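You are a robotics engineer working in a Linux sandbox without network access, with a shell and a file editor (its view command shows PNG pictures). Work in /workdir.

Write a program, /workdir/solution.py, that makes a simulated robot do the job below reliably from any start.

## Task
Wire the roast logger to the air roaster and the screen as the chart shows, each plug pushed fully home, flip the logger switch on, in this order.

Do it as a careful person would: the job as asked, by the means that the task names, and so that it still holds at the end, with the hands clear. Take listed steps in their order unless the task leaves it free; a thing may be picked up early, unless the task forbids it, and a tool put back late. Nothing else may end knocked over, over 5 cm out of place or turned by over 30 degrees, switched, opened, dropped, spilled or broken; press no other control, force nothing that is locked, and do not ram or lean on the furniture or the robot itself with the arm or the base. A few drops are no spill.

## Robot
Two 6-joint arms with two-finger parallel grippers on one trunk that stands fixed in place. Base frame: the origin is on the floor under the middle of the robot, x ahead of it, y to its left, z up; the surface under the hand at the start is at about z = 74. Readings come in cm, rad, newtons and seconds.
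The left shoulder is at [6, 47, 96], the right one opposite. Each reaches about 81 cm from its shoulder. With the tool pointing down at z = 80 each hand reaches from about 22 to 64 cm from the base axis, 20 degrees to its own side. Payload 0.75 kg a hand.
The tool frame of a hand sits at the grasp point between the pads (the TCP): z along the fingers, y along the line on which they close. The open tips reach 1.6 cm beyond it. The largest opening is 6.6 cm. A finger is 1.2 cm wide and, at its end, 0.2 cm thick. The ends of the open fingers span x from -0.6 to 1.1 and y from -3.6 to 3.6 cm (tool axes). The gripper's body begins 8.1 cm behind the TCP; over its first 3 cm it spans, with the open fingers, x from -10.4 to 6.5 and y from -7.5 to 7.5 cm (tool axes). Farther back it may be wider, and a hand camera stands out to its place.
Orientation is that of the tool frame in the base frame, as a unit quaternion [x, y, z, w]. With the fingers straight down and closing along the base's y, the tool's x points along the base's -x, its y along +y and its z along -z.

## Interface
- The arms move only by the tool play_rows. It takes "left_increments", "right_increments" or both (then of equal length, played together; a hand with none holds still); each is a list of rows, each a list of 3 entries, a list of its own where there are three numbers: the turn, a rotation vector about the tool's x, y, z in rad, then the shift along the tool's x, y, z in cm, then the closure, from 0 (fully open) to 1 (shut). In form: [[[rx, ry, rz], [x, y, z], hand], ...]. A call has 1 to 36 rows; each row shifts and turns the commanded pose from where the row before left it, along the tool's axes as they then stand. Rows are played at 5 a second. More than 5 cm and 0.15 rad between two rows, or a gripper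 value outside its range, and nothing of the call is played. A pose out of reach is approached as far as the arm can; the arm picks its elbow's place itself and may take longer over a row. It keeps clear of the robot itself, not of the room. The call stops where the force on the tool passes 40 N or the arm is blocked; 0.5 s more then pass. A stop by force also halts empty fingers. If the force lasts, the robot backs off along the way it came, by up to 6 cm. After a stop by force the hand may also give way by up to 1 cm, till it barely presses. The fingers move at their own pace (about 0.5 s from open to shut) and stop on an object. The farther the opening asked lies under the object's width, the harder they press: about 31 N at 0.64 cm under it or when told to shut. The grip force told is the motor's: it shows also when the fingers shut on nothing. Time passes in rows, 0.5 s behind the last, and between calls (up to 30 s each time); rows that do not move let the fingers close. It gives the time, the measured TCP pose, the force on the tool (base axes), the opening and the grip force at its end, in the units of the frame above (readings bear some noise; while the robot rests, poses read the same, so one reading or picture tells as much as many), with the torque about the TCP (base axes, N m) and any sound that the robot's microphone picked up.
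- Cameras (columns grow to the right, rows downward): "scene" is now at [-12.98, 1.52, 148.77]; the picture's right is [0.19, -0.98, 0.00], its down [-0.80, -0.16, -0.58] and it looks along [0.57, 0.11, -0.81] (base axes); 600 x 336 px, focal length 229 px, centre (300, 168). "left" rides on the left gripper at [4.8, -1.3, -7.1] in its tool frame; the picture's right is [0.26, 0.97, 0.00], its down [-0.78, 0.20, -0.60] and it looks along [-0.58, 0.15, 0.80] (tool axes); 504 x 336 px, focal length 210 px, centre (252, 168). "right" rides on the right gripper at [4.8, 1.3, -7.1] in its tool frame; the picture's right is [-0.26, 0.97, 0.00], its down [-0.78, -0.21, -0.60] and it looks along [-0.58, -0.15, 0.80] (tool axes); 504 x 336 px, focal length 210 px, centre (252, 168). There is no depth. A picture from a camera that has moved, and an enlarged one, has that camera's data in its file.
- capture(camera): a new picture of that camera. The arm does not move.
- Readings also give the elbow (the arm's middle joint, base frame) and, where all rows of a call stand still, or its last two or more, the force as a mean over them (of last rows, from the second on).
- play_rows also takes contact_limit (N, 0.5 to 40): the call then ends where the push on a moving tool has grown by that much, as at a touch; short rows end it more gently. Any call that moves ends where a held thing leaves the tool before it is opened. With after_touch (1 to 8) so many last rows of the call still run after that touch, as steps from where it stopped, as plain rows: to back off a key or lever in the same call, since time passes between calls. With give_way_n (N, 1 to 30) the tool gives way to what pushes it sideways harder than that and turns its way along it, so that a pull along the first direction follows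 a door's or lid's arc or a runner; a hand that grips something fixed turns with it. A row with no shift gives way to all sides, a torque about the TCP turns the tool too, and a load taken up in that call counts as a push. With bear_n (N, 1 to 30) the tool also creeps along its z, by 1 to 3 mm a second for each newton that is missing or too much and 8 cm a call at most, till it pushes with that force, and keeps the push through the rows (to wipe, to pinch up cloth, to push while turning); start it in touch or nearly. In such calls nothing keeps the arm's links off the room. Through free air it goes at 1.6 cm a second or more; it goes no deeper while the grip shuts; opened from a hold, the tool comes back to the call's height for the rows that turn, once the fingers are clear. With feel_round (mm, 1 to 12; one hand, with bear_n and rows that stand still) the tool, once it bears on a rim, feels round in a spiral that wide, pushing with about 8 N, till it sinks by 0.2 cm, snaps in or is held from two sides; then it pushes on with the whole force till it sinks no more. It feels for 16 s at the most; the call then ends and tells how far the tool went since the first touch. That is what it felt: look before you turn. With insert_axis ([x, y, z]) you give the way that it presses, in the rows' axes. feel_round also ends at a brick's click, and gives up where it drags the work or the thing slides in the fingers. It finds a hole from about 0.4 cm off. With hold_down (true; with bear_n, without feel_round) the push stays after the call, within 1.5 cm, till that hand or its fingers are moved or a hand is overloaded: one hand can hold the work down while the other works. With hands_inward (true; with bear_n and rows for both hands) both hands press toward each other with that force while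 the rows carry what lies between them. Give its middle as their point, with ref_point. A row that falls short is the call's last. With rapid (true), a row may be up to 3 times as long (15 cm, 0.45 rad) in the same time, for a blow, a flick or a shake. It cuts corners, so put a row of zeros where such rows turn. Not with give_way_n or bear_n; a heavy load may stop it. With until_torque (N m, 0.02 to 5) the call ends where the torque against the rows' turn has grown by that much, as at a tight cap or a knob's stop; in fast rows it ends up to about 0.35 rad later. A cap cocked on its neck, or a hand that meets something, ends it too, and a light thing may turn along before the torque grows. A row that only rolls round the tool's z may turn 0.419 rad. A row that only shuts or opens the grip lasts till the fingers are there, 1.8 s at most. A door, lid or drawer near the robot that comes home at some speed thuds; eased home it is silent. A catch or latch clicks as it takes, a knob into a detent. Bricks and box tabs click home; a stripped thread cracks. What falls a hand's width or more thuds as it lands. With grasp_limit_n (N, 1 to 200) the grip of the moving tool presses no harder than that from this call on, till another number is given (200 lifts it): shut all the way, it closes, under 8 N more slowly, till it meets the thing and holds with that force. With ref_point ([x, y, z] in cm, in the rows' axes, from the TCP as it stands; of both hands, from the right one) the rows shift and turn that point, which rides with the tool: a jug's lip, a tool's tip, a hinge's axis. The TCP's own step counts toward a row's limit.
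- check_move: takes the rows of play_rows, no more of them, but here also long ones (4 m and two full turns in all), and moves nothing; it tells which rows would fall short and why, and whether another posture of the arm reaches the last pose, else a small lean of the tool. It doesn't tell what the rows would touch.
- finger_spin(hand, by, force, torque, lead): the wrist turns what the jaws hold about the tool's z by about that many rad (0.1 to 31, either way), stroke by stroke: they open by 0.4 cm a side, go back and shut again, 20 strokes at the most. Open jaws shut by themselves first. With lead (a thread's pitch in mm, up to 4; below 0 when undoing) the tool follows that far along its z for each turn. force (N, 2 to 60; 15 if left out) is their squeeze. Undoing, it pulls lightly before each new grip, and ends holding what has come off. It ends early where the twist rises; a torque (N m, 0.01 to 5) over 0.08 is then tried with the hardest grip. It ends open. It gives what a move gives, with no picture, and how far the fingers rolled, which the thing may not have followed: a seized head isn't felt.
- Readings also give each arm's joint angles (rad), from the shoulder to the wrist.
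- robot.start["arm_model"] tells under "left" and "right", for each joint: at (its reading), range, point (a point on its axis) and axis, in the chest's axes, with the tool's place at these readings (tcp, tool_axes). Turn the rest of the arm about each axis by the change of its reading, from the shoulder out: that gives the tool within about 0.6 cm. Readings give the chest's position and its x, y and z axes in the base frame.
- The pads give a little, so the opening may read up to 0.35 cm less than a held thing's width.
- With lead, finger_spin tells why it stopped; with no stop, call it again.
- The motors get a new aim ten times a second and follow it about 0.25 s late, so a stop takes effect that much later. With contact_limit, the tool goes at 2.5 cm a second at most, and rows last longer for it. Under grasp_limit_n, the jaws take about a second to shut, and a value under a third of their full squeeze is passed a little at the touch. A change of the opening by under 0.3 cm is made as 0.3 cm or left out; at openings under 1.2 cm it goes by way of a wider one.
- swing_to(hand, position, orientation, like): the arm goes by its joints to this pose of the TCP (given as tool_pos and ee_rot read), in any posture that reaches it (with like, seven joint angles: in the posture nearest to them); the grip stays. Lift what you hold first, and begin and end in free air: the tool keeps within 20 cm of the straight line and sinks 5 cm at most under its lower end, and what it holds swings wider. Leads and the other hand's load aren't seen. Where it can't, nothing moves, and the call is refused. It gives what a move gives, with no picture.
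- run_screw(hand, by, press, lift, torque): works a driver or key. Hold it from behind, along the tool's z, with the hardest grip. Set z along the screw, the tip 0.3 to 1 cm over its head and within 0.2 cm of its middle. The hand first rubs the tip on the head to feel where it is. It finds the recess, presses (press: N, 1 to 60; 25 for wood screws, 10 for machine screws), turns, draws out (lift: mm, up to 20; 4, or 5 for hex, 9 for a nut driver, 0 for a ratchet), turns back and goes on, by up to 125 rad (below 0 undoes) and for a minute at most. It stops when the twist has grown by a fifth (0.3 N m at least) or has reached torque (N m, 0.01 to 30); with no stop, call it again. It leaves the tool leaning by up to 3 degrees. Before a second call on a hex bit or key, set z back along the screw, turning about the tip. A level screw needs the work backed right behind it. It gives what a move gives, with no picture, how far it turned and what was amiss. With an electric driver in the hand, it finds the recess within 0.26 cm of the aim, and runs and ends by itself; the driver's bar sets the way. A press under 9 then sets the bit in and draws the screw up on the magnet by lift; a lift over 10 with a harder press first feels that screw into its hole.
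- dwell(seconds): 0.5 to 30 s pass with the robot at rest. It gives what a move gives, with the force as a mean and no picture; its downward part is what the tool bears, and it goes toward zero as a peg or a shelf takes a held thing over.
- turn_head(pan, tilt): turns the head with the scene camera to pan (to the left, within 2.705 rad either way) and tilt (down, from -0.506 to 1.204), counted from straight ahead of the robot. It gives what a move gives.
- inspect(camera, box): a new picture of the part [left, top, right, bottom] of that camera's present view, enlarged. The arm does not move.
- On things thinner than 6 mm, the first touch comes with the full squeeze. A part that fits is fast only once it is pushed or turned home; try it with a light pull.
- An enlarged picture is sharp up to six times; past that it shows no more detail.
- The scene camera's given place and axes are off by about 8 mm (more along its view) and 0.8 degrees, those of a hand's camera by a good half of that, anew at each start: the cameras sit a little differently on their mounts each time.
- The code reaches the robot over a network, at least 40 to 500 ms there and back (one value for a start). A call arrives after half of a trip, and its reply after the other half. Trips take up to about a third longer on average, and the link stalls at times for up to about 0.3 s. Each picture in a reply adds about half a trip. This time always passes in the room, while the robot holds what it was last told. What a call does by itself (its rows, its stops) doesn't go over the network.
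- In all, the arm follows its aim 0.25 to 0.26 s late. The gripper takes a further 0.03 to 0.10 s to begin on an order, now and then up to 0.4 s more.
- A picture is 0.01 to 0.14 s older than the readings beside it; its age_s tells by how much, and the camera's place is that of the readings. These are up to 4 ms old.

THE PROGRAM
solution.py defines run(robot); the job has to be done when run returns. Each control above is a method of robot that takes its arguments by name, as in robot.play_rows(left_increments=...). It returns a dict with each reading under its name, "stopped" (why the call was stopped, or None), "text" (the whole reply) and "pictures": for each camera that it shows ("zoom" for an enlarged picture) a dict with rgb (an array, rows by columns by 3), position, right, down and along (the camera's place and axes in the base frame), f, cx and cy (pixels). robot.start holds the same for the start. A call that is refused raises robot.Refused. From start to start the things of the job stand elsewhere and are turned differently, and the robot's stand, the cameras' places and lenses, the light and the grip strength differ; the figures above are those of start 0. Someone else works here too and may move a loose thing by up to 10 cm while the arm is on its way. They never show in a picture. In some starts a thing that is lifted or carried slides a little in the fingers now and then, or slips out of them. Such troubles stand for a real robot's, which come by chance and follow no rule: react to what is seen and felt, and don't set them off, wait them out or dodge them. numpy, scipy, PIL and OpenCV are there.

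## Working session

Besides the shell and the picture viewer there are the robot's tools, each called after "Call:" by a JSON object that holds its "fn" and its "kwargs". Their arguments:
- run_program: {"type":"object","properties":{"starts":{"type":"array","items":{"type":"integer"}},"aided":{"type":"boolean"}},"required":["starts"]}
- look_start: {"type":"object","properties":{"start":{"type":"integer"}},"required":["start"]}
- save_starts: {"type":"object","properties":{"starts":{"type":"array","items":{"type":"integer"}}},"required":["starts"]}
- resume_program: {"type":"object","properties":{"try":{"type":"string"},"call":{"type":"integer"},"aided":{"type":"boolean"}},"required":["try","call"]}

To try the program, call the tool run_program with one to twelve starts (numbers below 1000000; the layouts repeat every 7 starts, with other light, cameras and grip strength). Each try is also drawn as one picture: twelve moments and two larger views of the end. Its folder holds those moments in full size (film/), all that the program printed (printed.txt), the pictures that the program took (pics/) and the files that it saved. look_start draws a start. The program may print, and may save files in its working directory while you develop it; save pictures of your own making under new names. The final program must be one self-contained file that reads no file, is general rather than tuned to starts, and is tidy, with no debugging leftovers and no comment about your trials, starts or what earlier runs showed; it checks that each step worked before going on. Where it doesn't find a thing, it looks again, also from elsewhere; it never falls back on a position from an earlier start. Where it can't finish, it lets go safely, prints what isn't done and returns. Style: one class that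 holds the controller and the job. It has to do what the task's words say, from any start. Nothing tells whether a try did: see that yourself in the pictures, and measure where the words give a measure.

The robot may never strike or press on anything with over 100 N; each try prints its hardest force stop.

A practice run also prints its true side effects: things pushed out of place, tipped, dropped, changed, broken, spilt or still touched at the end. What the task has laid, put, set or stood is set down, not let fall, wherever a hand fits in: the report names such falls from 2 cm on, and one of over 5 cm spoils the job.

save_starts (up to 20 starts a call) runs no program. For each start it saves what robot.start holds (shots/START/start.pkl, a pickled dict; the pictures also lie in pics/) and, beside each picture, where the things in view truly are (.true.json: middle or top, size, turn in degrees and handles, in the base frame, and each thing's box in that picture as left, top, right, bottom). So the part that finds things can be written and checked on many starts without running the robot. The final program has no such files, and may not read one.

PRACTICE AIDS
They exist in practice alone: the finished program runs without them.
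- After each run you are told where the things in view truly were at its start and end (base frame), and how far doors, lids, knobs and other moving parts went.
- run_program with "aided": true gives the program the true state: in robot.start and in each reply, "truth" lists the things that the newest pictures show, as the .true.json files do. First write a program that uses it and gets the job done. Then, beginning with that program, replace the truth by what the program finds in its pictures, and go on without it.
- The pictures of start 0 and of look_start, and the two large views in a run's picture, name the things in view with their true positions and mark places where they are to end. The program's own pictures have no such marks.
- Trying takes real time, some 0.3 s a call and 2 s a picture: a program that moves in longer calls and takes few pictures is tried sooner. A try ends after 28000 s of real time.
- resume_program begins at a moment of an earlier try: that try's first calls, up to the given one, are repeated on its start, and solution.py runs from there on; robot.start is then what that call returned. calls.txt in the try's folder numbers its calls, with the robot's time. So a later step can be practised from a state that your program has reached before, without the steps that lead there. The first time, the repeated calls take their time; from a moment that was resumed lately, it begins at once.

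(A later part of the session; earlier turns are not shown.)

View /workdir/v/a.png

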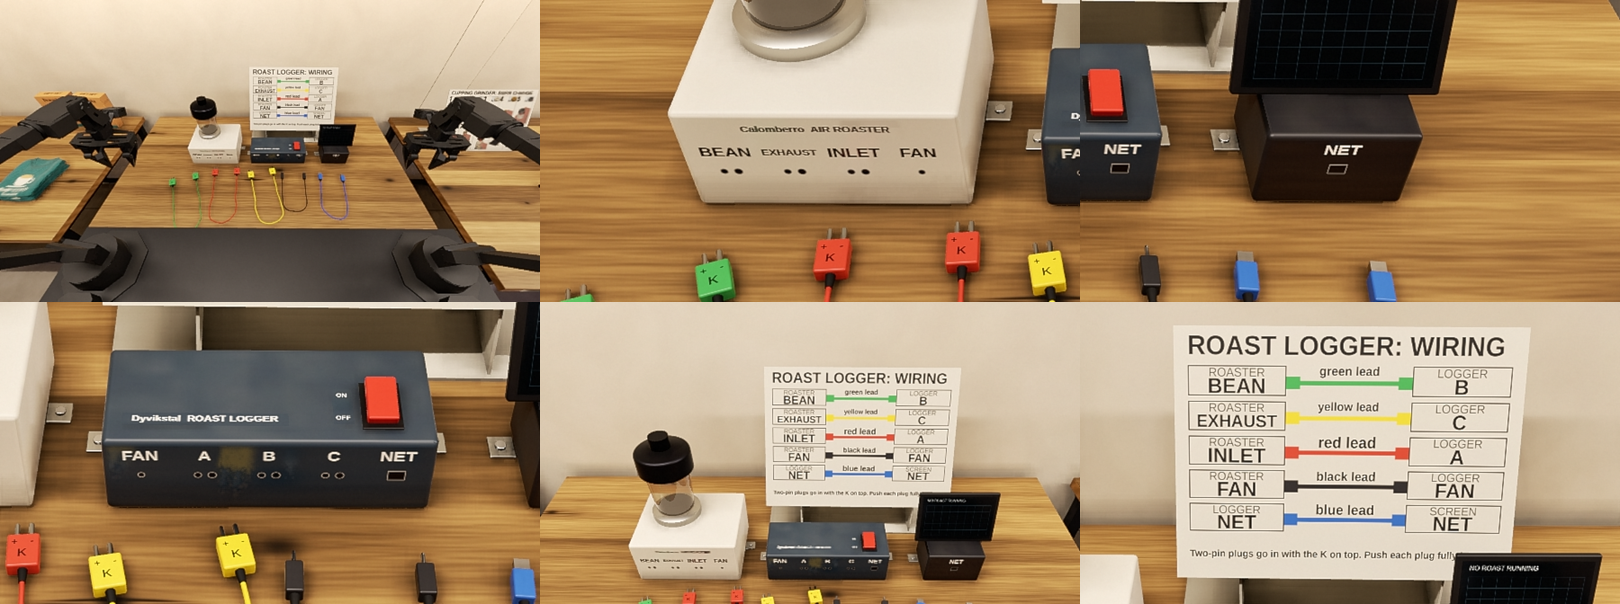

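```bash
cd /workdir && ls && wc -l src/*.py && cat src/a_head.py src/b_arm.py
```

```text
__pycache__
base.py
build.sh
dev.py
dims.pkl
dims.py
ed.py
facestudy.py
facestudy2.py
finger.py
job.py
kin.py
lg.sh
mkstate.py
mont.py
pics
replay.py
runs
shots
solution.py
src
src_017
start0
state.py
stiff.pkl
stiff14.pkl
study.pkl
study3.py
study4.py
t1.py
t10.py
t10b.py
t11.py
t12.py
t13.py
t14.py
t2.py
t3.py
t4.py
t5.py
t6.py
t7.py
t8.py
t9.py
v
vis.py
vw.py
w16.pkl
x_a.py
x_cls.py
x_ins.py
x_job.py
x_plugs.py
x_survey.py
  378 src/a_head.py
  241 src/b_arm.py
  410 src/c_survey.py
  154 src/d_plugs.py
  163 src/e_take.py
  131 src/f_insert.py
   43 src/g_switch.py
  125 src/h_job.py
    3 src/y_note.py
 1648 total
"""Wire the roast logger to the roaster and the screen as the chart shows, then switch it on.

Lengths are in cm and angles in rad. A pose is a 4x4 matrix. The frames of a device's front and of
a plug both have x along the way the plug goes in, y to the left and z up.
"""
from functools import cache
from itertools import product
from types import SimpleNamespace as Record

import cv2
import numpy as np
from scipy import ndimage
from scipy.optimize import linear_sum_assignment
from scipy.spatial.transform import Rotation
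from scipy.stats import theilslopes

HANDS = ("left", "right")
SIDE = {"left": 1.0, "right": -1.0}
JOINTS = [0, 1, 3, 4, 5, 6]
TABLE_Z = 74.0
STIFFNESS = np.array([7800, 21000, 24000, 4300, 8000, 3000])  # of the joints, in N cm per rad
FULL_OPENING = 6.6
LEAN = np.radians(24)
FINGERTIP = (0.256, 0.0, 1.6)  # the middle of the fingers' ends, in the tool frame

# The equipment: sockets stand in a row, each under its label.
SOCKET_HEIGHT = 4.0
CASE_HEIGHT = 10.0
ROCKER_HEIGHT = 8.9
SOCKET_PITCH = 5.0
LABEL_RISE = 2.2
HOLES = {"pair": [(0.56, 0.27), (-0.56, 0.31)], "jack": [(0.0, 0.25)], "net": [(0.0, None)]}
LEADS = {"green": "pair", "yellow": "pair", "red": "pair", "black": "jack", "blue": "net"}
# A plug's frame lies in the middle of its body's front. Behind the body comes a black sleeve.
PLUGS = {"pair": Record(body=(3.13, 2.46, 1.28), nose=(1.5, 1.55, 0.45), gloss=[0.05]),
         "jack": Record(body=(2.92, 1.36, 1.36), nose=(1.4, 0.35, 0.35), gloss=[0.28, 0.05]),
         "net": Record(body=(2.74, 1.58, 1.38), nose=(1.25, 1.2, 0.85), gloss=[0.05])}
ROUNDING = 0.2
CORD_LENGTH = 45.0
SLEEVE = Record(length=1.25, wide=0.407, narrow=0.26)
HUES = {"red": 3, "yellow": 27, "green": 60, "blue": 108}
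FRONT_SCALE = 40  # pixels per cm in straightened pictures of a front


class Trouble(Exception):
    """A step did not work."""


# ---------------------------------------------------------------------------------- geometry

def pose(position=(0, 0, 0), turn=(0, 0, 0)):
    """Pose from a position and a rotation vector."""
    matrix = np.eye(4)
    matrix[:3, :3] = cv2.Rodrigues(np.array(turn, float))[0]
    matrix[:3, 3] = position
    return matrix


def level(position, yaw=0.0):
    return pose(position, (0, 0, yaw))


def inverse(matrix):
    return np.linalg.inv(matrix)


def place(matrix, points):
    return np.asarray(points, float) @ matrix[:3, :3].T + matrix[:3, 3]


def turn_of(matrix):
    return Rotation.from_matrix(matrix[:3, :3]).as_rotvec()


def yaw_of(matrix):
    return np.arctan2(matrix[1, 0], matrix[0, 0])


def wrap(angle):
    return (angle + np.pi) % (2 * np.pi) - np.pi


def shifted(matrix, shift):
    return pose(shift) @ matrix


def pointing(position, yaw=0.0, lean=0.0):
    """Tool pose with the fingers down, leaning forward by lean in the direction yaw."""
    return level(position, yaw) @ pose(turn=(0, np.pi - lean, 0))


def fuse(mean, cov, residual, active=None, rounds=4):
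    """Robust iterated Kalman update; residual(x) is in units of its own standard deviation."""
    x = mean.copy()
    for k in range(rounds):
        r = residual(x)
        slope = np.zeros((len(r), len(x)))
        for i in range(len(x)) if active is None else active:
            probe = x.copy()
            probe[i] += 1e-5
            slope[:, i] = (residual(probe) - r) / 1e-5
        spread = 1 + (r / 2) ** 2 if k else np.ones(len(r))
        gain = np.linalg.solve(slope @ cov @ slope.T + np.diag(spread), slope @ cov).T
        x = mean + gain @ (slope @ (x - mean) - r)
    after = cov - gain @ slope @ cov
    return x, (after + after.T) / 2


# ---------------------------------------------------------------------------------- pictures

def project(view, points, camera=None):
    """Pixel coordinates of points; pixel centres lie at whole numbers."""
    camera = view.camera if camera is None else camera
    local = (np.asarray(points, float) - camera[:3, 3]) @ camera[:3, :3]
    return local[..., :2] / np.maximum(local[..., 2:], 0.3) * view.f + view.centre


def on_plane(view, pixel, plane):
    """Where a pixel's ray meets the z = 0 plane of a pose."""
    camera = inverse(plane) @ view.camera
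    ray = camera[:3, :3] @ np.append((np.asarray(pixel) - view.centre) / view.f, 1)
    return place(plane, camera[:3, 3] - ray * camera[2, 3] / ray[2])


def straighten(view, image, corner, across, down, size, scale, border=cv2.BORDER_REPLICATE):
    """Resample a picture on a plane: size in cm from the corner, scale in pixels per cm."""
    across, down = np.asarray(across) / scale, np.asarray(down) / scale
    first = np.asarray(corner) + (across + down) / 2 - view.camera[:3, 3]
    lens = np.array([[view.f, 0, view.centre[0]], [0, view.f, view.centre[1]], [0, 0, 1]])
    warp = lens @ view.camera[:3, :3].T @ np.column_stack([across, down, first])
    shape = int(round(size[0] * scale)), int(round(size[1] * scale))
    return cv2.warpPerspective(image, warp, shape, borderMode=border,
                               flags=cv2.INTER_LINEAR | cv2.WARP_INVERSE_MAP)


def front_picture(view, image, front, left, top, size, scale=FRONT_SCALE):
    """A device's front as seen square on, from the corner (left, top) of its own frame."""
    return straighten(view, image, place(front, (0, left, top)), -front[:3, 1], -front[:3, 2], size, scale)


def blur(image, sigma):
    return cv2.GaussianBlur(image.astype(np.float32), (0, 0), sigma)


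def disc(diameter):
    size = int(diameter) // 2 * 2 + 1
    return cv2.getStructuringElement(cv2.MORPH_ELLIPSE, (size, size))


def opened(mask, diameter):
    return cv2.morphologyEx(mask.astype(np.uint8), cv2.MORPH_OPEN, disc(diameter))


def blobs(mask, least=1):
    """Connected parts of a mask, the largest first."""
    count, labels, stats, centres = cv2.connectedComponentsWithStats(mask.astype(np.uint8))
    found = [Record(mask=labels == i, box=stats[i, :4], area=stats[i, 4], centre=centres[i])
             for i in range(1, count) if stats[i, 4] >= least]
    return sorted(found, key=lambda blob: -blob.area)


def peak(scores):
    """Column, row and height of the highest score, to a fraction of a pixel."""
    row, column = np.unravel_index(scores.argmax(), scores.shape)
    if not (0 < column < scores.shape[1] - 1 and 0 < row < scores.shape[0] - 1):
        return column, row, -1.0
    (a, b, c), (d, _, e) = scores[row, column - 1:column + 2], scores[row - 1:row + 2, column]
    return column + (a - c) / (2 * (a - 2 * b + c) - 1e-9), row + (d - e) / (2 * (d - 2 * b + e) - 1e-9), b


def similarity(image, template):
    return cv2.matchTemplate(image.astype(np.float32), template.astype(np.float32), cv2.TM_CCOEFF_NORMED)


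def whiteness(rgb):
    return rgb.min(axis=2).astype(np.float32)


def hsv(rgb):
    hue, saturation, value = np.moveaxis(cv2.cvtColor(rgb, cv2.COLOR_RGB2HSV).astype(np.float32), 2, 0)
    return hue, saturation / 255, value


def colour_masks(rgb):
    """For each lead's colour, a mask of the pixels that show it; what may be a shadow counts as half black."""
    hue, saturation, value = hsv(rgb)
    wooden = (np.abs(hue - 17) < 7) & (saturation > 0.3) & (value > 0.6 * np.percentile(value, 80))
    wood_hue, wood_value = (np.median(channel[wooden]) if wooden.any() else 0 for channel in (hue, value))
    masks = {"black": np.maximum(0.7 * (value < 0.4 * wood_value), (value < 0.7 * wood_value) & (saturation < 0.42))}
    for colour, width, least in (("red", 6, 0.5), ("yellow", 6, 0.5), ("green", 20, 0.3), ("blue", 14, 0.35)):
        masks[colour] = (np.abs((hue - HUES[colour] + 90) % 180 - 90) <= width) & (saturation > least) & (value > 70)
    masks["yellow"] &= hue >= wood_hue + 3.5
    return masks


def other_cords(view, colour):
    """Mask of the coloured cords and plugs that may hide a plug of this colour."""
    return np.any([opened(mask, 2) for shade, mask in view.masks.items() if shade not in (colour, "black")], axis=0)


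def socket_template(holes, dark, size, scale):
    """Drawing of some holes, given as (offset to the left, radius); on a dark front they have a rim."""
    width, height = int(size[0] * scale), int(size[1] * scale)
    across, down = np.meshgrid((np.arange(4 * width) - 2 * width + 0.5) / (4 * scale),
                               (np.arange(4 * height) - 2 * height + 0.5) / (4 * scale))
    outside = np.min([np.hypot(across + left, down) - radius if radius else
                      np.maximum(np.abs(across) - 0.64, np.abs(down) - 0.475) for left, radius in holes], axis=0)
    drawing = np.select([outside < 0, outside < 0.06], [0.0, 1.0], 0.15 if dark else 1.0)
    return cv2.resize(drawing.astype(np.float32), (width, height), interpolation=cv2.INTER_AREA)


def word_shape(ink):
    """A word cut out and scaled to a common size, with its ratio of width to height."""
    mask = ink > 0.5 * np.percentile(ink, 99.5)
    rows, columns = np.nonzero(mask.any(axis=1))[0], np.nonzero(mask.any(axis=0))[0]
    cut = ink[rows[0]:rows[-1] + 1, columns[0]:columns[-1] + 1]
    picture = blur(cv2.resize(cut, (96, 24), interpolation=cv2.INTER_AREA), 1.0)
    return Record(picture=picture, ratio=cut.shape[1] / cut.shape[0])


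def word_likeness(a, b):
    return float(similarity(a.picture, b.picture)[0, 0]) - 0.5 * abs(np.log(a.ratio / b.ratio))


def find_edges(image, points, normals, reach, least):
    """For each point, the step up in the image along its normal: the pixel, and whether there is one."""
    steps = np.arange(-reach - 2, reach + 2.01, 0.25)
    path = points[:, None] + steps[None, :, None] * normals[:, None]
    profile = ndimage.map_coordinates(image, [path[..., 1], path[..., 0]], order=1, mode="nearest")
    rise = 4 * ndimage.gaussian_filter1d(profile, 4, axis=1, order=1, mode="nearest")
    best = (rise * np.exp(-0.5 * (steps / reach) ** 2)).argmax(axis=1)
    inside = ((points > 2) & (points < np.array(image.shape[::-1]) - 3)).all(axis=1)
    return points + steps[best, None] * normals, inside & (rise[np.arange(len(best)), best] > least)


def centre_edges(rgb, points, normals):
    """Move points that lie near edges to where the colour is half way from one side's to the other's."""
    steps = np.arange(-2.5, 2.51, 0.25)
    for _ in range(2):
        path = (points[:, None] + steps[None, :, None] * normals[:, None]).astype(np.float32)
        profile = cv2.remap(rgb.astype(np.float32), path[..., 0], path[..., 1], cv2.INTER_LINEAR)
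        change = profile[:, -4:].mean(axis=1) - profile[:, :4].mean(axis=1)
        rise = np.clip(np.einsum("nkc,nc->nk", np.gradient(profile, axis=1), change), 0, None) ** 2 + 1e-6
        points = points + np.clip(rise @ steps / rise.sum(axis=1), -1, 1)[:, None] * normals
    return points


def finger_outline(side, opening):
    """Corners of a finger's outline in the tool frame: front edge, tip, rear edge."""
    corners = np.array([[-1.171, 0.222, -1.4], [-0.235, 0, 1.6], [0.748, 0, 1.6],
                        [0.748, 0.154, 1.6], [1.174, 0.954, -0.4]])
    return (corners + (0, opening / 2, 0)) * (1, side, 1)


def finger_hull(side, opening):
    """Points in the tool frame that span a finger."""
    corners = [(x, y, 1.6) for x in (-0.235, 0.748) for y in (0, 0.154)]
    corners += [(x, y, -5.4) for x in (-2.42, 2.24) for y in (0.5, 3.0)]
    return (np.array(corners) + (0, opening / 2, 0)) * (1, side, 1)


def gripper_hull():
    """Points in the tool frame that span the half open fingers, their rail, the bracket and the camera."""
    rest = [(x, side * y, z) for side in (-1, 1)
            for x, y, z in ((-2.5, 7.5, -8.1), (3.0, 7.5, -8.1), (-10.4, 2.0, -10.6), (6.5, 3.5, -7.1))]
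    return np.vstack([finger_hull(-1, 3.5), finger_hull(1, 3.5), rest])


def paint_hull(mask, pixels, value=1):
    corners = cv2.convexHull(np.clip(pixels, -3000, 3000).astype(np.float32))
    cv2.fillConvexPoly(mask, np.round(corners * 16).astype(np.int32), value, shift=4)


def covers(corners, pixels):
    """Which pixels lie within the hull of some corners."""
    hull = cv2.convexHull(corners.astype(np.float32))
    return np.array([cv2.pointPolygonTest(hull, (float(u), float(v)), False) >= 0 for u, v in pixels])


def tint(rgb, colour):
    """A picture in which a plug of this colour is higher than the wood, by about 0.4."""
    red, green, blue = np.moveaxis(blur(rgb, 0.6), 2, 0)
    if colour == "black":
        return -0.5 * np.log(red + 10)
    more, less, whole = {"green": (green, red, green + red), "blue": (blue, red, blue + red),
                         "red": (red, green, green + red), "yellow": (green, blue, red)}[colour]
    return (more - less) / (whole + 20)


def box_corners(first, size):
    """Corners of a box that lies round the x axis, from first on."""
    return np.array(list(product((0, 1), (-0.5, 0.5), (-0.5, 0.5)))) * size + (first, 0, 0)


def cone_points(first, last, first_radius, last_radius):
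    turns = np.linspace(0, 2 * np.pi, 12, endpoint=False)
    return np.array([(x, radius * np.cos(turn), radius * np.sin(turn))
                     for x, radius in ((first, first_radius), (last, last_radius)) for turn in turns])


def plug_parts(shape):
    """Points that span a plug's body, its sleeve and the beginning of its cord."""
    rear = -shape.body[0]
    return (box_corners(rear, shape.body), cone_points(rear, rear - SLEEVE.length, SLEEVE.wide, SLEEVE.narrow),
            cone_points(rear, rear - 4, SLEEVE.wide + 0.08, 0.5))


def grazing(eye, point, along, radius, gloss):
    """The two normals at which a round edge ends in the sight of an eye; a glossy one ends earlier,
    where it begins to mirror what lies behind it."""
    sight = (eye - point) - along * ((eye - point) @ along)
    distance = np.linalg.norm(sight)
    facing = min(1.0, (radius + gloss * np.linalg.norm(eye - point)) / distance)
    return [(facing * sight + side * np.sqrt(1 - facing ** 2) * np.cross(along, sight)) / distance for side in (-1, 1)]


def plug_outline(shape, eye, gloss):
    """Points on the outline of a plug as seen from an eye, each with its edge's direction, its normal
    and whether it lies on the sleeve."""
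    samples = []
    middle, inner = np.array([-shape.body[0] / 2, 0, 0]), np.array(shape.body) / 2 - ROUNDING
    for signs in product((-1, 0, 1), repeat=3):
        if signs.count(0) == 1:
            along, centre = np.eye(3)[signs.index(0)], middle + inner * signs
            for normal in grazing(eye, centre, along, ROUNDING, gloss):
                if (normal * signs >= 0).all():
                    half = inner @ along
                    samples += [(centre + t * along + ROUNDING * normal, along, normal, (0, 0, 0))
                                for t in np.linspace(-half, half, int(12 * half))]
    for t in np.linspace(0.15, 0.85, 5):
        along, centre = np.eye(3)[0], np.array([-shape.body[0] - t * SLEEVE.length, 0, 0])
        radius = SLEEVE.wide + t * (SLEEVE.narrow - SLEEVE.wide)
        samples += [(centre + radius * normal, along, normal, (1, 1, 1)) for normal in grazing(eye, centre, along, radius, 0)]
    points, along, normals, sleeve = np.array(samples).transpose(1, 0, 2)
    return points, along, normals, sleeve[:, 0] > 0


def shape_of(thing):
    return PLUGS[LEADS[thing.colour]]


def middle_of(plug):
    return place(plug.pose, (-shape_of(plug).body[0] / 2, 0, 0))


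def apart(plug, other):
    return np.linalg.norm(middle_of(plug) - middle_of(other))


def alike(plug, other):
    """Whether two sightings show one plug in one pose."""
    return plug.colour == other.colour and apart(plug, other) < 2 and plug.pose[:3, 0] @ other.pose[:3, 0] > 0.85


def grip_on(plug, lean, turn=0.0):
    """The tool's pose in the frame of a plug that it holds by the sides, its fingertips just off the table."""
    length, _, height = shape_of(plug).body
    return pointing((0.3 * np.cos(turn) - length / 2, 0, 0.35 - height / 2), turn, lean) @ inverse(pose(FINGERTIP))


def cord_between(first, second):
    """Points in plan along a slack cord and the plugs at its ends."""
    fronts, tails = (np.array([place(end, (x, 0, 0))[:2] for end in (first, second)]) for x in (0, -4.3))
    span = np.linalg.norm(tails[0] - tails[1])
    slack = 0.14 * np.sqrt(max(0.0, CORD_LENGTH ** 2 - span ** 2))
    bends = tails + slack * (tails - fronts) + 0.27 * span / CORD_LENGTH * (tails[::-1] - tails)
    t = np.linspace(0, 1, 40)[:, None]
    cord = (1 - t) ** 3 * tails[0] + 3 * t * (1 - t) * ((1 - t) * bends[0] + t * bends[1]) + t ** 3 * tails[1]
    return np.vstack([(fronts[0] + tails[0]) / 2, cord, (fronts[1] + tails[1]) / 2])


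def distinct(plugs):
    """The best of each group of sightings of one plug, in the order of their scores."""
    kept = []
    for plug in sorted(plugs, key=lambda plug: -plug.score):
        if all(apart(plug, other) > 1.3 for other in kept):
            kept.append(plug)
    return kept

class Wiring:
    """The controller and the job."""

    def __init__(self, robot):
        self.robot = robot
        self.now = robot.start
        self.model = {hand: self.arm_model(hand) for hand in HANDS}
        self.lens = {name: (picture["f"], picture["rgb"].shape[1::-1])
                     for name, picture in robot.start["pictures"].items()}
        self.mount = {hand: inverse(self.read_pose(hand)) @ self.camera_of(robot.start["pictures"][hand])
                      for hand in HANDS}
        self.aim = {hand: self.read_pose(hand) for hand in HANDS}
        self.closure = {hand: 0.0 for hand in HANDS}
        self.parked = set()
        self.heard = ""
        self.held = None
        self.switched_on = False
        self.scene_camera = None
        self.scene_error = np.eye(4)
        self.fronts = []
        self.sockets = []
        self.doubted = []  # sightings of plugs that a closer look did not bear out
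        self.seen_close = []  # what that look showed instead

        # What is learnt from the pictures: for each arm the errors of its joints and of its camera's
        # mount, then the table's height, then for each front its x, y, yaw and its labels' offset.
        arm = [0.02, 0.02, 0.02, 0.05, 0.045, 0.05, 0.35, 0.35, 0.65, 0.007, 0.007, 0.007]
        self.belief = np.r_[np.zeros(24), TABLE_Z]
        self.doubt = np.diag(np.r_[arm, arm, 0.3] ** 2)

    def ask(self, control, **arguments):
        """Call one of the robot's controls, and keep what it heard meanwhile."""
        reply = getattr(self.robot, control)(**arguments)
        self.heard += reply.get("heard", "")
        return reply

    # ------------------------------------------------------------------------------ kinematics

    def arm_model(self, hand):
        given = self.now["arm_model"][hand]
        chest = np.array(self.now["chest position"])
        axes = np.array(given["axis"])[JOINTS]
        tool = pose(given["tcp"] + chest, Rotation.from_matrix(np.transpose(given["tool_axes"])).as_rotvec())
        return Record(at=np.array(given["at"])[JOINTS], limits=np.array(given["range"])[JOINTS], tool=tool,
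                      axes=axes / np.linalg.norm(axes, axis=1)[:, None],
                      points=np.array(given["point"])[JOINTS] + chest)

    def forward(self, hand, joints):
        """The tool's pose at these joint angles, and its Jacobian."""
        model = self.model[hand]
        chain, axes, points = np.eye(4), [], []
        for axis, point, angle in zip(model.axes, model.points, joints - model.at):
            axes.append(chain[:3, :3] @ axis)
            points.append(place(chain, point))
            link = pose(turn=axis * angle)
            link[:3, 3] = point - link[:3, :3] @ point
            chain = chain @ link
        tool = chain @ model.tool
        return tool, np.vstack([np.cross(axes, tool[:3, 3] - points).T, np.transpose(axes)])

    def solve(self, hand, goal):
        """Joint angles that put the tool at a pose with the elbow up, or None."""
        reach = goal[:2, 3] - self.model[hand].points[0, :2]
        bearing = -SIDE[hand] * np.arctan2(reach[1], reach[0])
        spin = wrap(bearing + SIDE[hand] * np.arctan2(-goal[0, 1], goal[1, 1]))
        joints = np.array([bearing, 0.5, 1.6, 0.0, 0.9, spin])
        weight = np.array([1, 1, 1, 20, 20, 20])
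        for _ in range(40):
            tool, jacobian = self.forward(hand, joints)
            miss = weight * np.r_[goal[:3, 3] - tool[:3, 3], turn_of(goal @ inverse(tool))]
            if np.linalg.norm(miss) < 0.003:
                return joints
            slope = weight[:, None] * jacobian
            step = np.linalg.solve(slope.T @ slope + 0.05 * np.eye(6), slope.T @ miss)
            joints = joints + step / max(1, np.abs(step).max() / 0.35)
        return None

    def ease(self, hand, goal):
        """How far the arm stays from its limits and from a straight elbow or wrist; below 0 is too near."""
        joints = self.solve(hand, goal)
        if joints is None:
            return -1.0
        joints = joints - self.errors(hand)[:6]
        limits = self.model[hand].limits
        room = np.minimum(joints - limits[:, 0], limits[:, 1] - joints).min()
        return min(room - 0.03, joints[2] - 0.42, joints[4] - 0.2)

    def errors(self, hand, belief=None):
        first = 12 * HANDS.index(hand)
        return (self.belief if belief is None else belief)[first:first + 12]

    def bend(self, hand, joints, offsets):
        """What takes the tool's pose as read to its true pose."""
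        return self.forward(hand, joints + offsets)[0] @ inverse(self.forward(hand, joints)[0])

    def joints(self, hand):
        return np.array(self.now[hand + "_joint angles"])[JOINTS]

    def read_pose(self, hand):
        return pose(self.now[hand + "_tool_pos"], Rotation.from_quat(self.now[hand + "_ee_rot"]).as_rotvec())

    def tool(self, hand):
        return self.bend(hand, self.joints(hand), self.errors(hand)[:6]) @ self.read_pose(hand)

    def as_read(self, hand, goal):
        """What the readings show when the tool is truly at this pose."""
        joints = self.solve(hand, goal)
        if joints is None:
            raise Trouble(f"the {hand} hand cannot reach {goal[:3, 3].round(1)}")
        return self.bend(hand, joints, -self.errors(hand)[:6]) @ goal

    @property
    def table(self):
        return self.belief[24]

    # ------------------------------------------------------------------------------ motion

    def rows_to(self, hand, start, goal, stride):
        turn = turn_of(inverse(start) @ goal)
        shift = goal[:3, 3] - start[:3, 3]
        count = int(max(1, np.ceil(np.linalg.norm(shift) / stride), np.ceil(np.linalg.norm(turn) / 0.12)))
        rows = []
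        for k in range(count):
            axes = (start @ pose(turn=turn * k / count))[:3, :3]
            rows.append([(turn / count).tolist(), (axes.T @ shift / count).tolist(), self.closure[hand]])
        return rows

    def command(self, hand, aims, stride=3.5):
        """Play straight lines through poses given as the readings count them; tell if all were played."""
        rows, start = [], self.aim[hand]
        for aim in aims:
            rows += self.rows_to(hand, start, aim, stride)
            start = aim
        rows += [[[0, 0, 0], [0, 0, 0], self.closure[hand]]] * 3
        self.parked.discard(hand)
        for first in range(0, len(rows), 36):
            self.now = self.ask("play_rows", **{hand + "_increments": rows[first:first + 36]})
            if self.now["stopped"]:
                self.aim[hand] = self.read_pose(hand)
                return False
        self.aim[hand] = start
        return True

    def travel(self, hand, *goals, stride=3.5):
        """Move through free air to a true pose, by way of those before it that are within reach."""
        way = [goal for goal in goals[:-1] if self.ease(hand, goal) > -0.15]
        aims = [self.as_read(hand, goal) for goal in way + [goals[-1]]]
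        for _ in range(2):
            if not self.command(hand, aims, stride):
                self.check_hold()
                raise Trouble(f"the {hand} hand was stopped: {self.now['stopped']}")
            miss = inverse(self.aim[hand]) @ self.read_pose(hand)
            if np.linalg.norm(miss[:3, 3]) < 2.5 and np.linalg.norm(turn_of(miss)) < 0.12:
                return
            self.note("short", miss=miss[:3, 3], r=turn_of(miss))
            self.aim[hand], aims = self.read_pose(hand), aims[-1:]
        raise Trouble(f"the {hand} hand did not get where it was sent")

    def nudge(self, hand, change, stride=1.0):
        """Move the tool from where it is by a change of pose given in the base frame."""
        here = self.tool(hand)
        start, goal = self.as_read(hand, here), self.as_read(hand, change @ here)
        aim = pose(turn=turn_of(goal @ inverse(start))) @ self.aim[hand]
        aim[:3, 3] = self.aim[hand][:3, 3] + goal[:3, 3] - start[:3, 3]
        return self.command(hand, [aim], stride)

    def bear(self, hand, direction, force, **options):
        """Creep along a direction of the base frame till the tool pushes with a force."""
        axis = self.tool(hand)[:3, :3].T @ direction
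        rows = [[[0, 0, 0], [0, 0, 0], self.closure[hand]]] * 10
        self.now = self.ask("play_rows", bear_n=force, insert_axis=axis.tolist(), **{hand + "_increments": rows}, **options)
        self.aim[hand] = self.read_pose(hand)

    def press(self, hand, point, forces, lag, stride):
        """Push with one force after another, all acting at a point.

        The soft joints give way unevenly, so a straight push needs an aim that lies beyond the tool by
        as much as the force bends each joint, and by the lag that friction and weight cause."""
        joints, start = self.joints(hand), self.read_pose(hand)
        jacobian, lever = self.forward(hand, joints)[1], point - self.tool(hand)[:3, 3]
        bends = [lag + jacobian.T @ np.r_[force, np.cross(lever, force)] / STIFFNESS for force in forces]
        self.command(hand, [self.bend(hand, joints, bend) @ start for bend in bends], stride)

    def set_opening(self, hand, opening):
        self.closure[hand] = float(1 - opening / FULL_OPENING)
        self.command(hand, [])
        return self.now[hand + "_width"]

    def park(self, hand):
        """Take a hand up and out to its own side, clear of the work and of the head's view."""
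        if hand in self.parked:
            return
        here, rest = self.tool(hand), pointing((28, 44 * SIDE[hand], self.table + 30))
        x, y, z = here[:3, 3]
        clear = shifted(here, (min(0.0, 40 - x), 0.15 * (rest[1, 3] - y), self.table + 16 - z))
        self.travel(hand, *[clear] * bool(z < self.table + 14), rest, stride=4.5)
        self.parked.add(hand)

    # ------------------------------------------------------------------------------ cameras

    @staticmethod
    def camera_of(picture):
        axes = np.column_stack([picture["right"], picture["down"], picture["along"]])
        return pose(picture["position"], Rotation.from_matrix(axes).as_rotvec())

    def true_camera(self, view, belief=None, play=0.0):
        """A hand camera's true pose, under a belief and with some play in the joints."""
        errors = self.errors(view.name, belief)
        bend = self.bend(view.name, view.joints, errors[:6] + play)
        return bend @ view.given @ pose(errors[6:9], errors[9:])

    def camera_in_tool(self, hand, belief=None):
        errors = self.errors(hand, belief)
        return self.mount[hand] @ pose(errors[6:9], errors[9:])

    def look(self, name, target=None, zoom=1.0):
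        """Take a picture, enlarged about a point of the room if one is given."""
        if target is None:
            picture = self.ask("capture", camera=name)["pictures"][name]
        else:
            f, size = self.lens[name]
            camera = self.scene_camera if name == "scene" else self.tool(name) @ self.camera_in_tool(name)
            half = np.round(np.array(size) / (2 * zoom))
            middle = project(Record(camera=camera, f=f, centre=np.array(size) / 2), target)
            middle = np.clip(np.round(middle), half, size - half)
            box = [int(v) for v in np.r_[middle - half, middle + half]]
            picture = self.ask("inspect", camera=name, box=box)["pictures"]["zoom"]
        view = Record(name=name, rgb=np.ascontiguousarray(picture["rgb"], np.uint8), f=picture["f"],
                      centre=np.array([picture["cx"], picture["cy"]]) - 0.5, given=self.camera_of(picture))
        view.hidden = np.zeros(view.rgb.shape[:2], np.uint8)
        view.masks = colour_masks(view.rgb)
        if name == "scene":
            view.camera = self.scene_camera = self.scene_error @ view.given
        else:
            view.joints, view.opening = self.joints(name), self.now[name + "_width"]
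            view.camera = self.true_camera(view)
            for side in (-1, 1):
                paint_hull(view.hidden, project(view, finger_hull(side, view.opening), self.camera_in_tool(name)))
        return view
```

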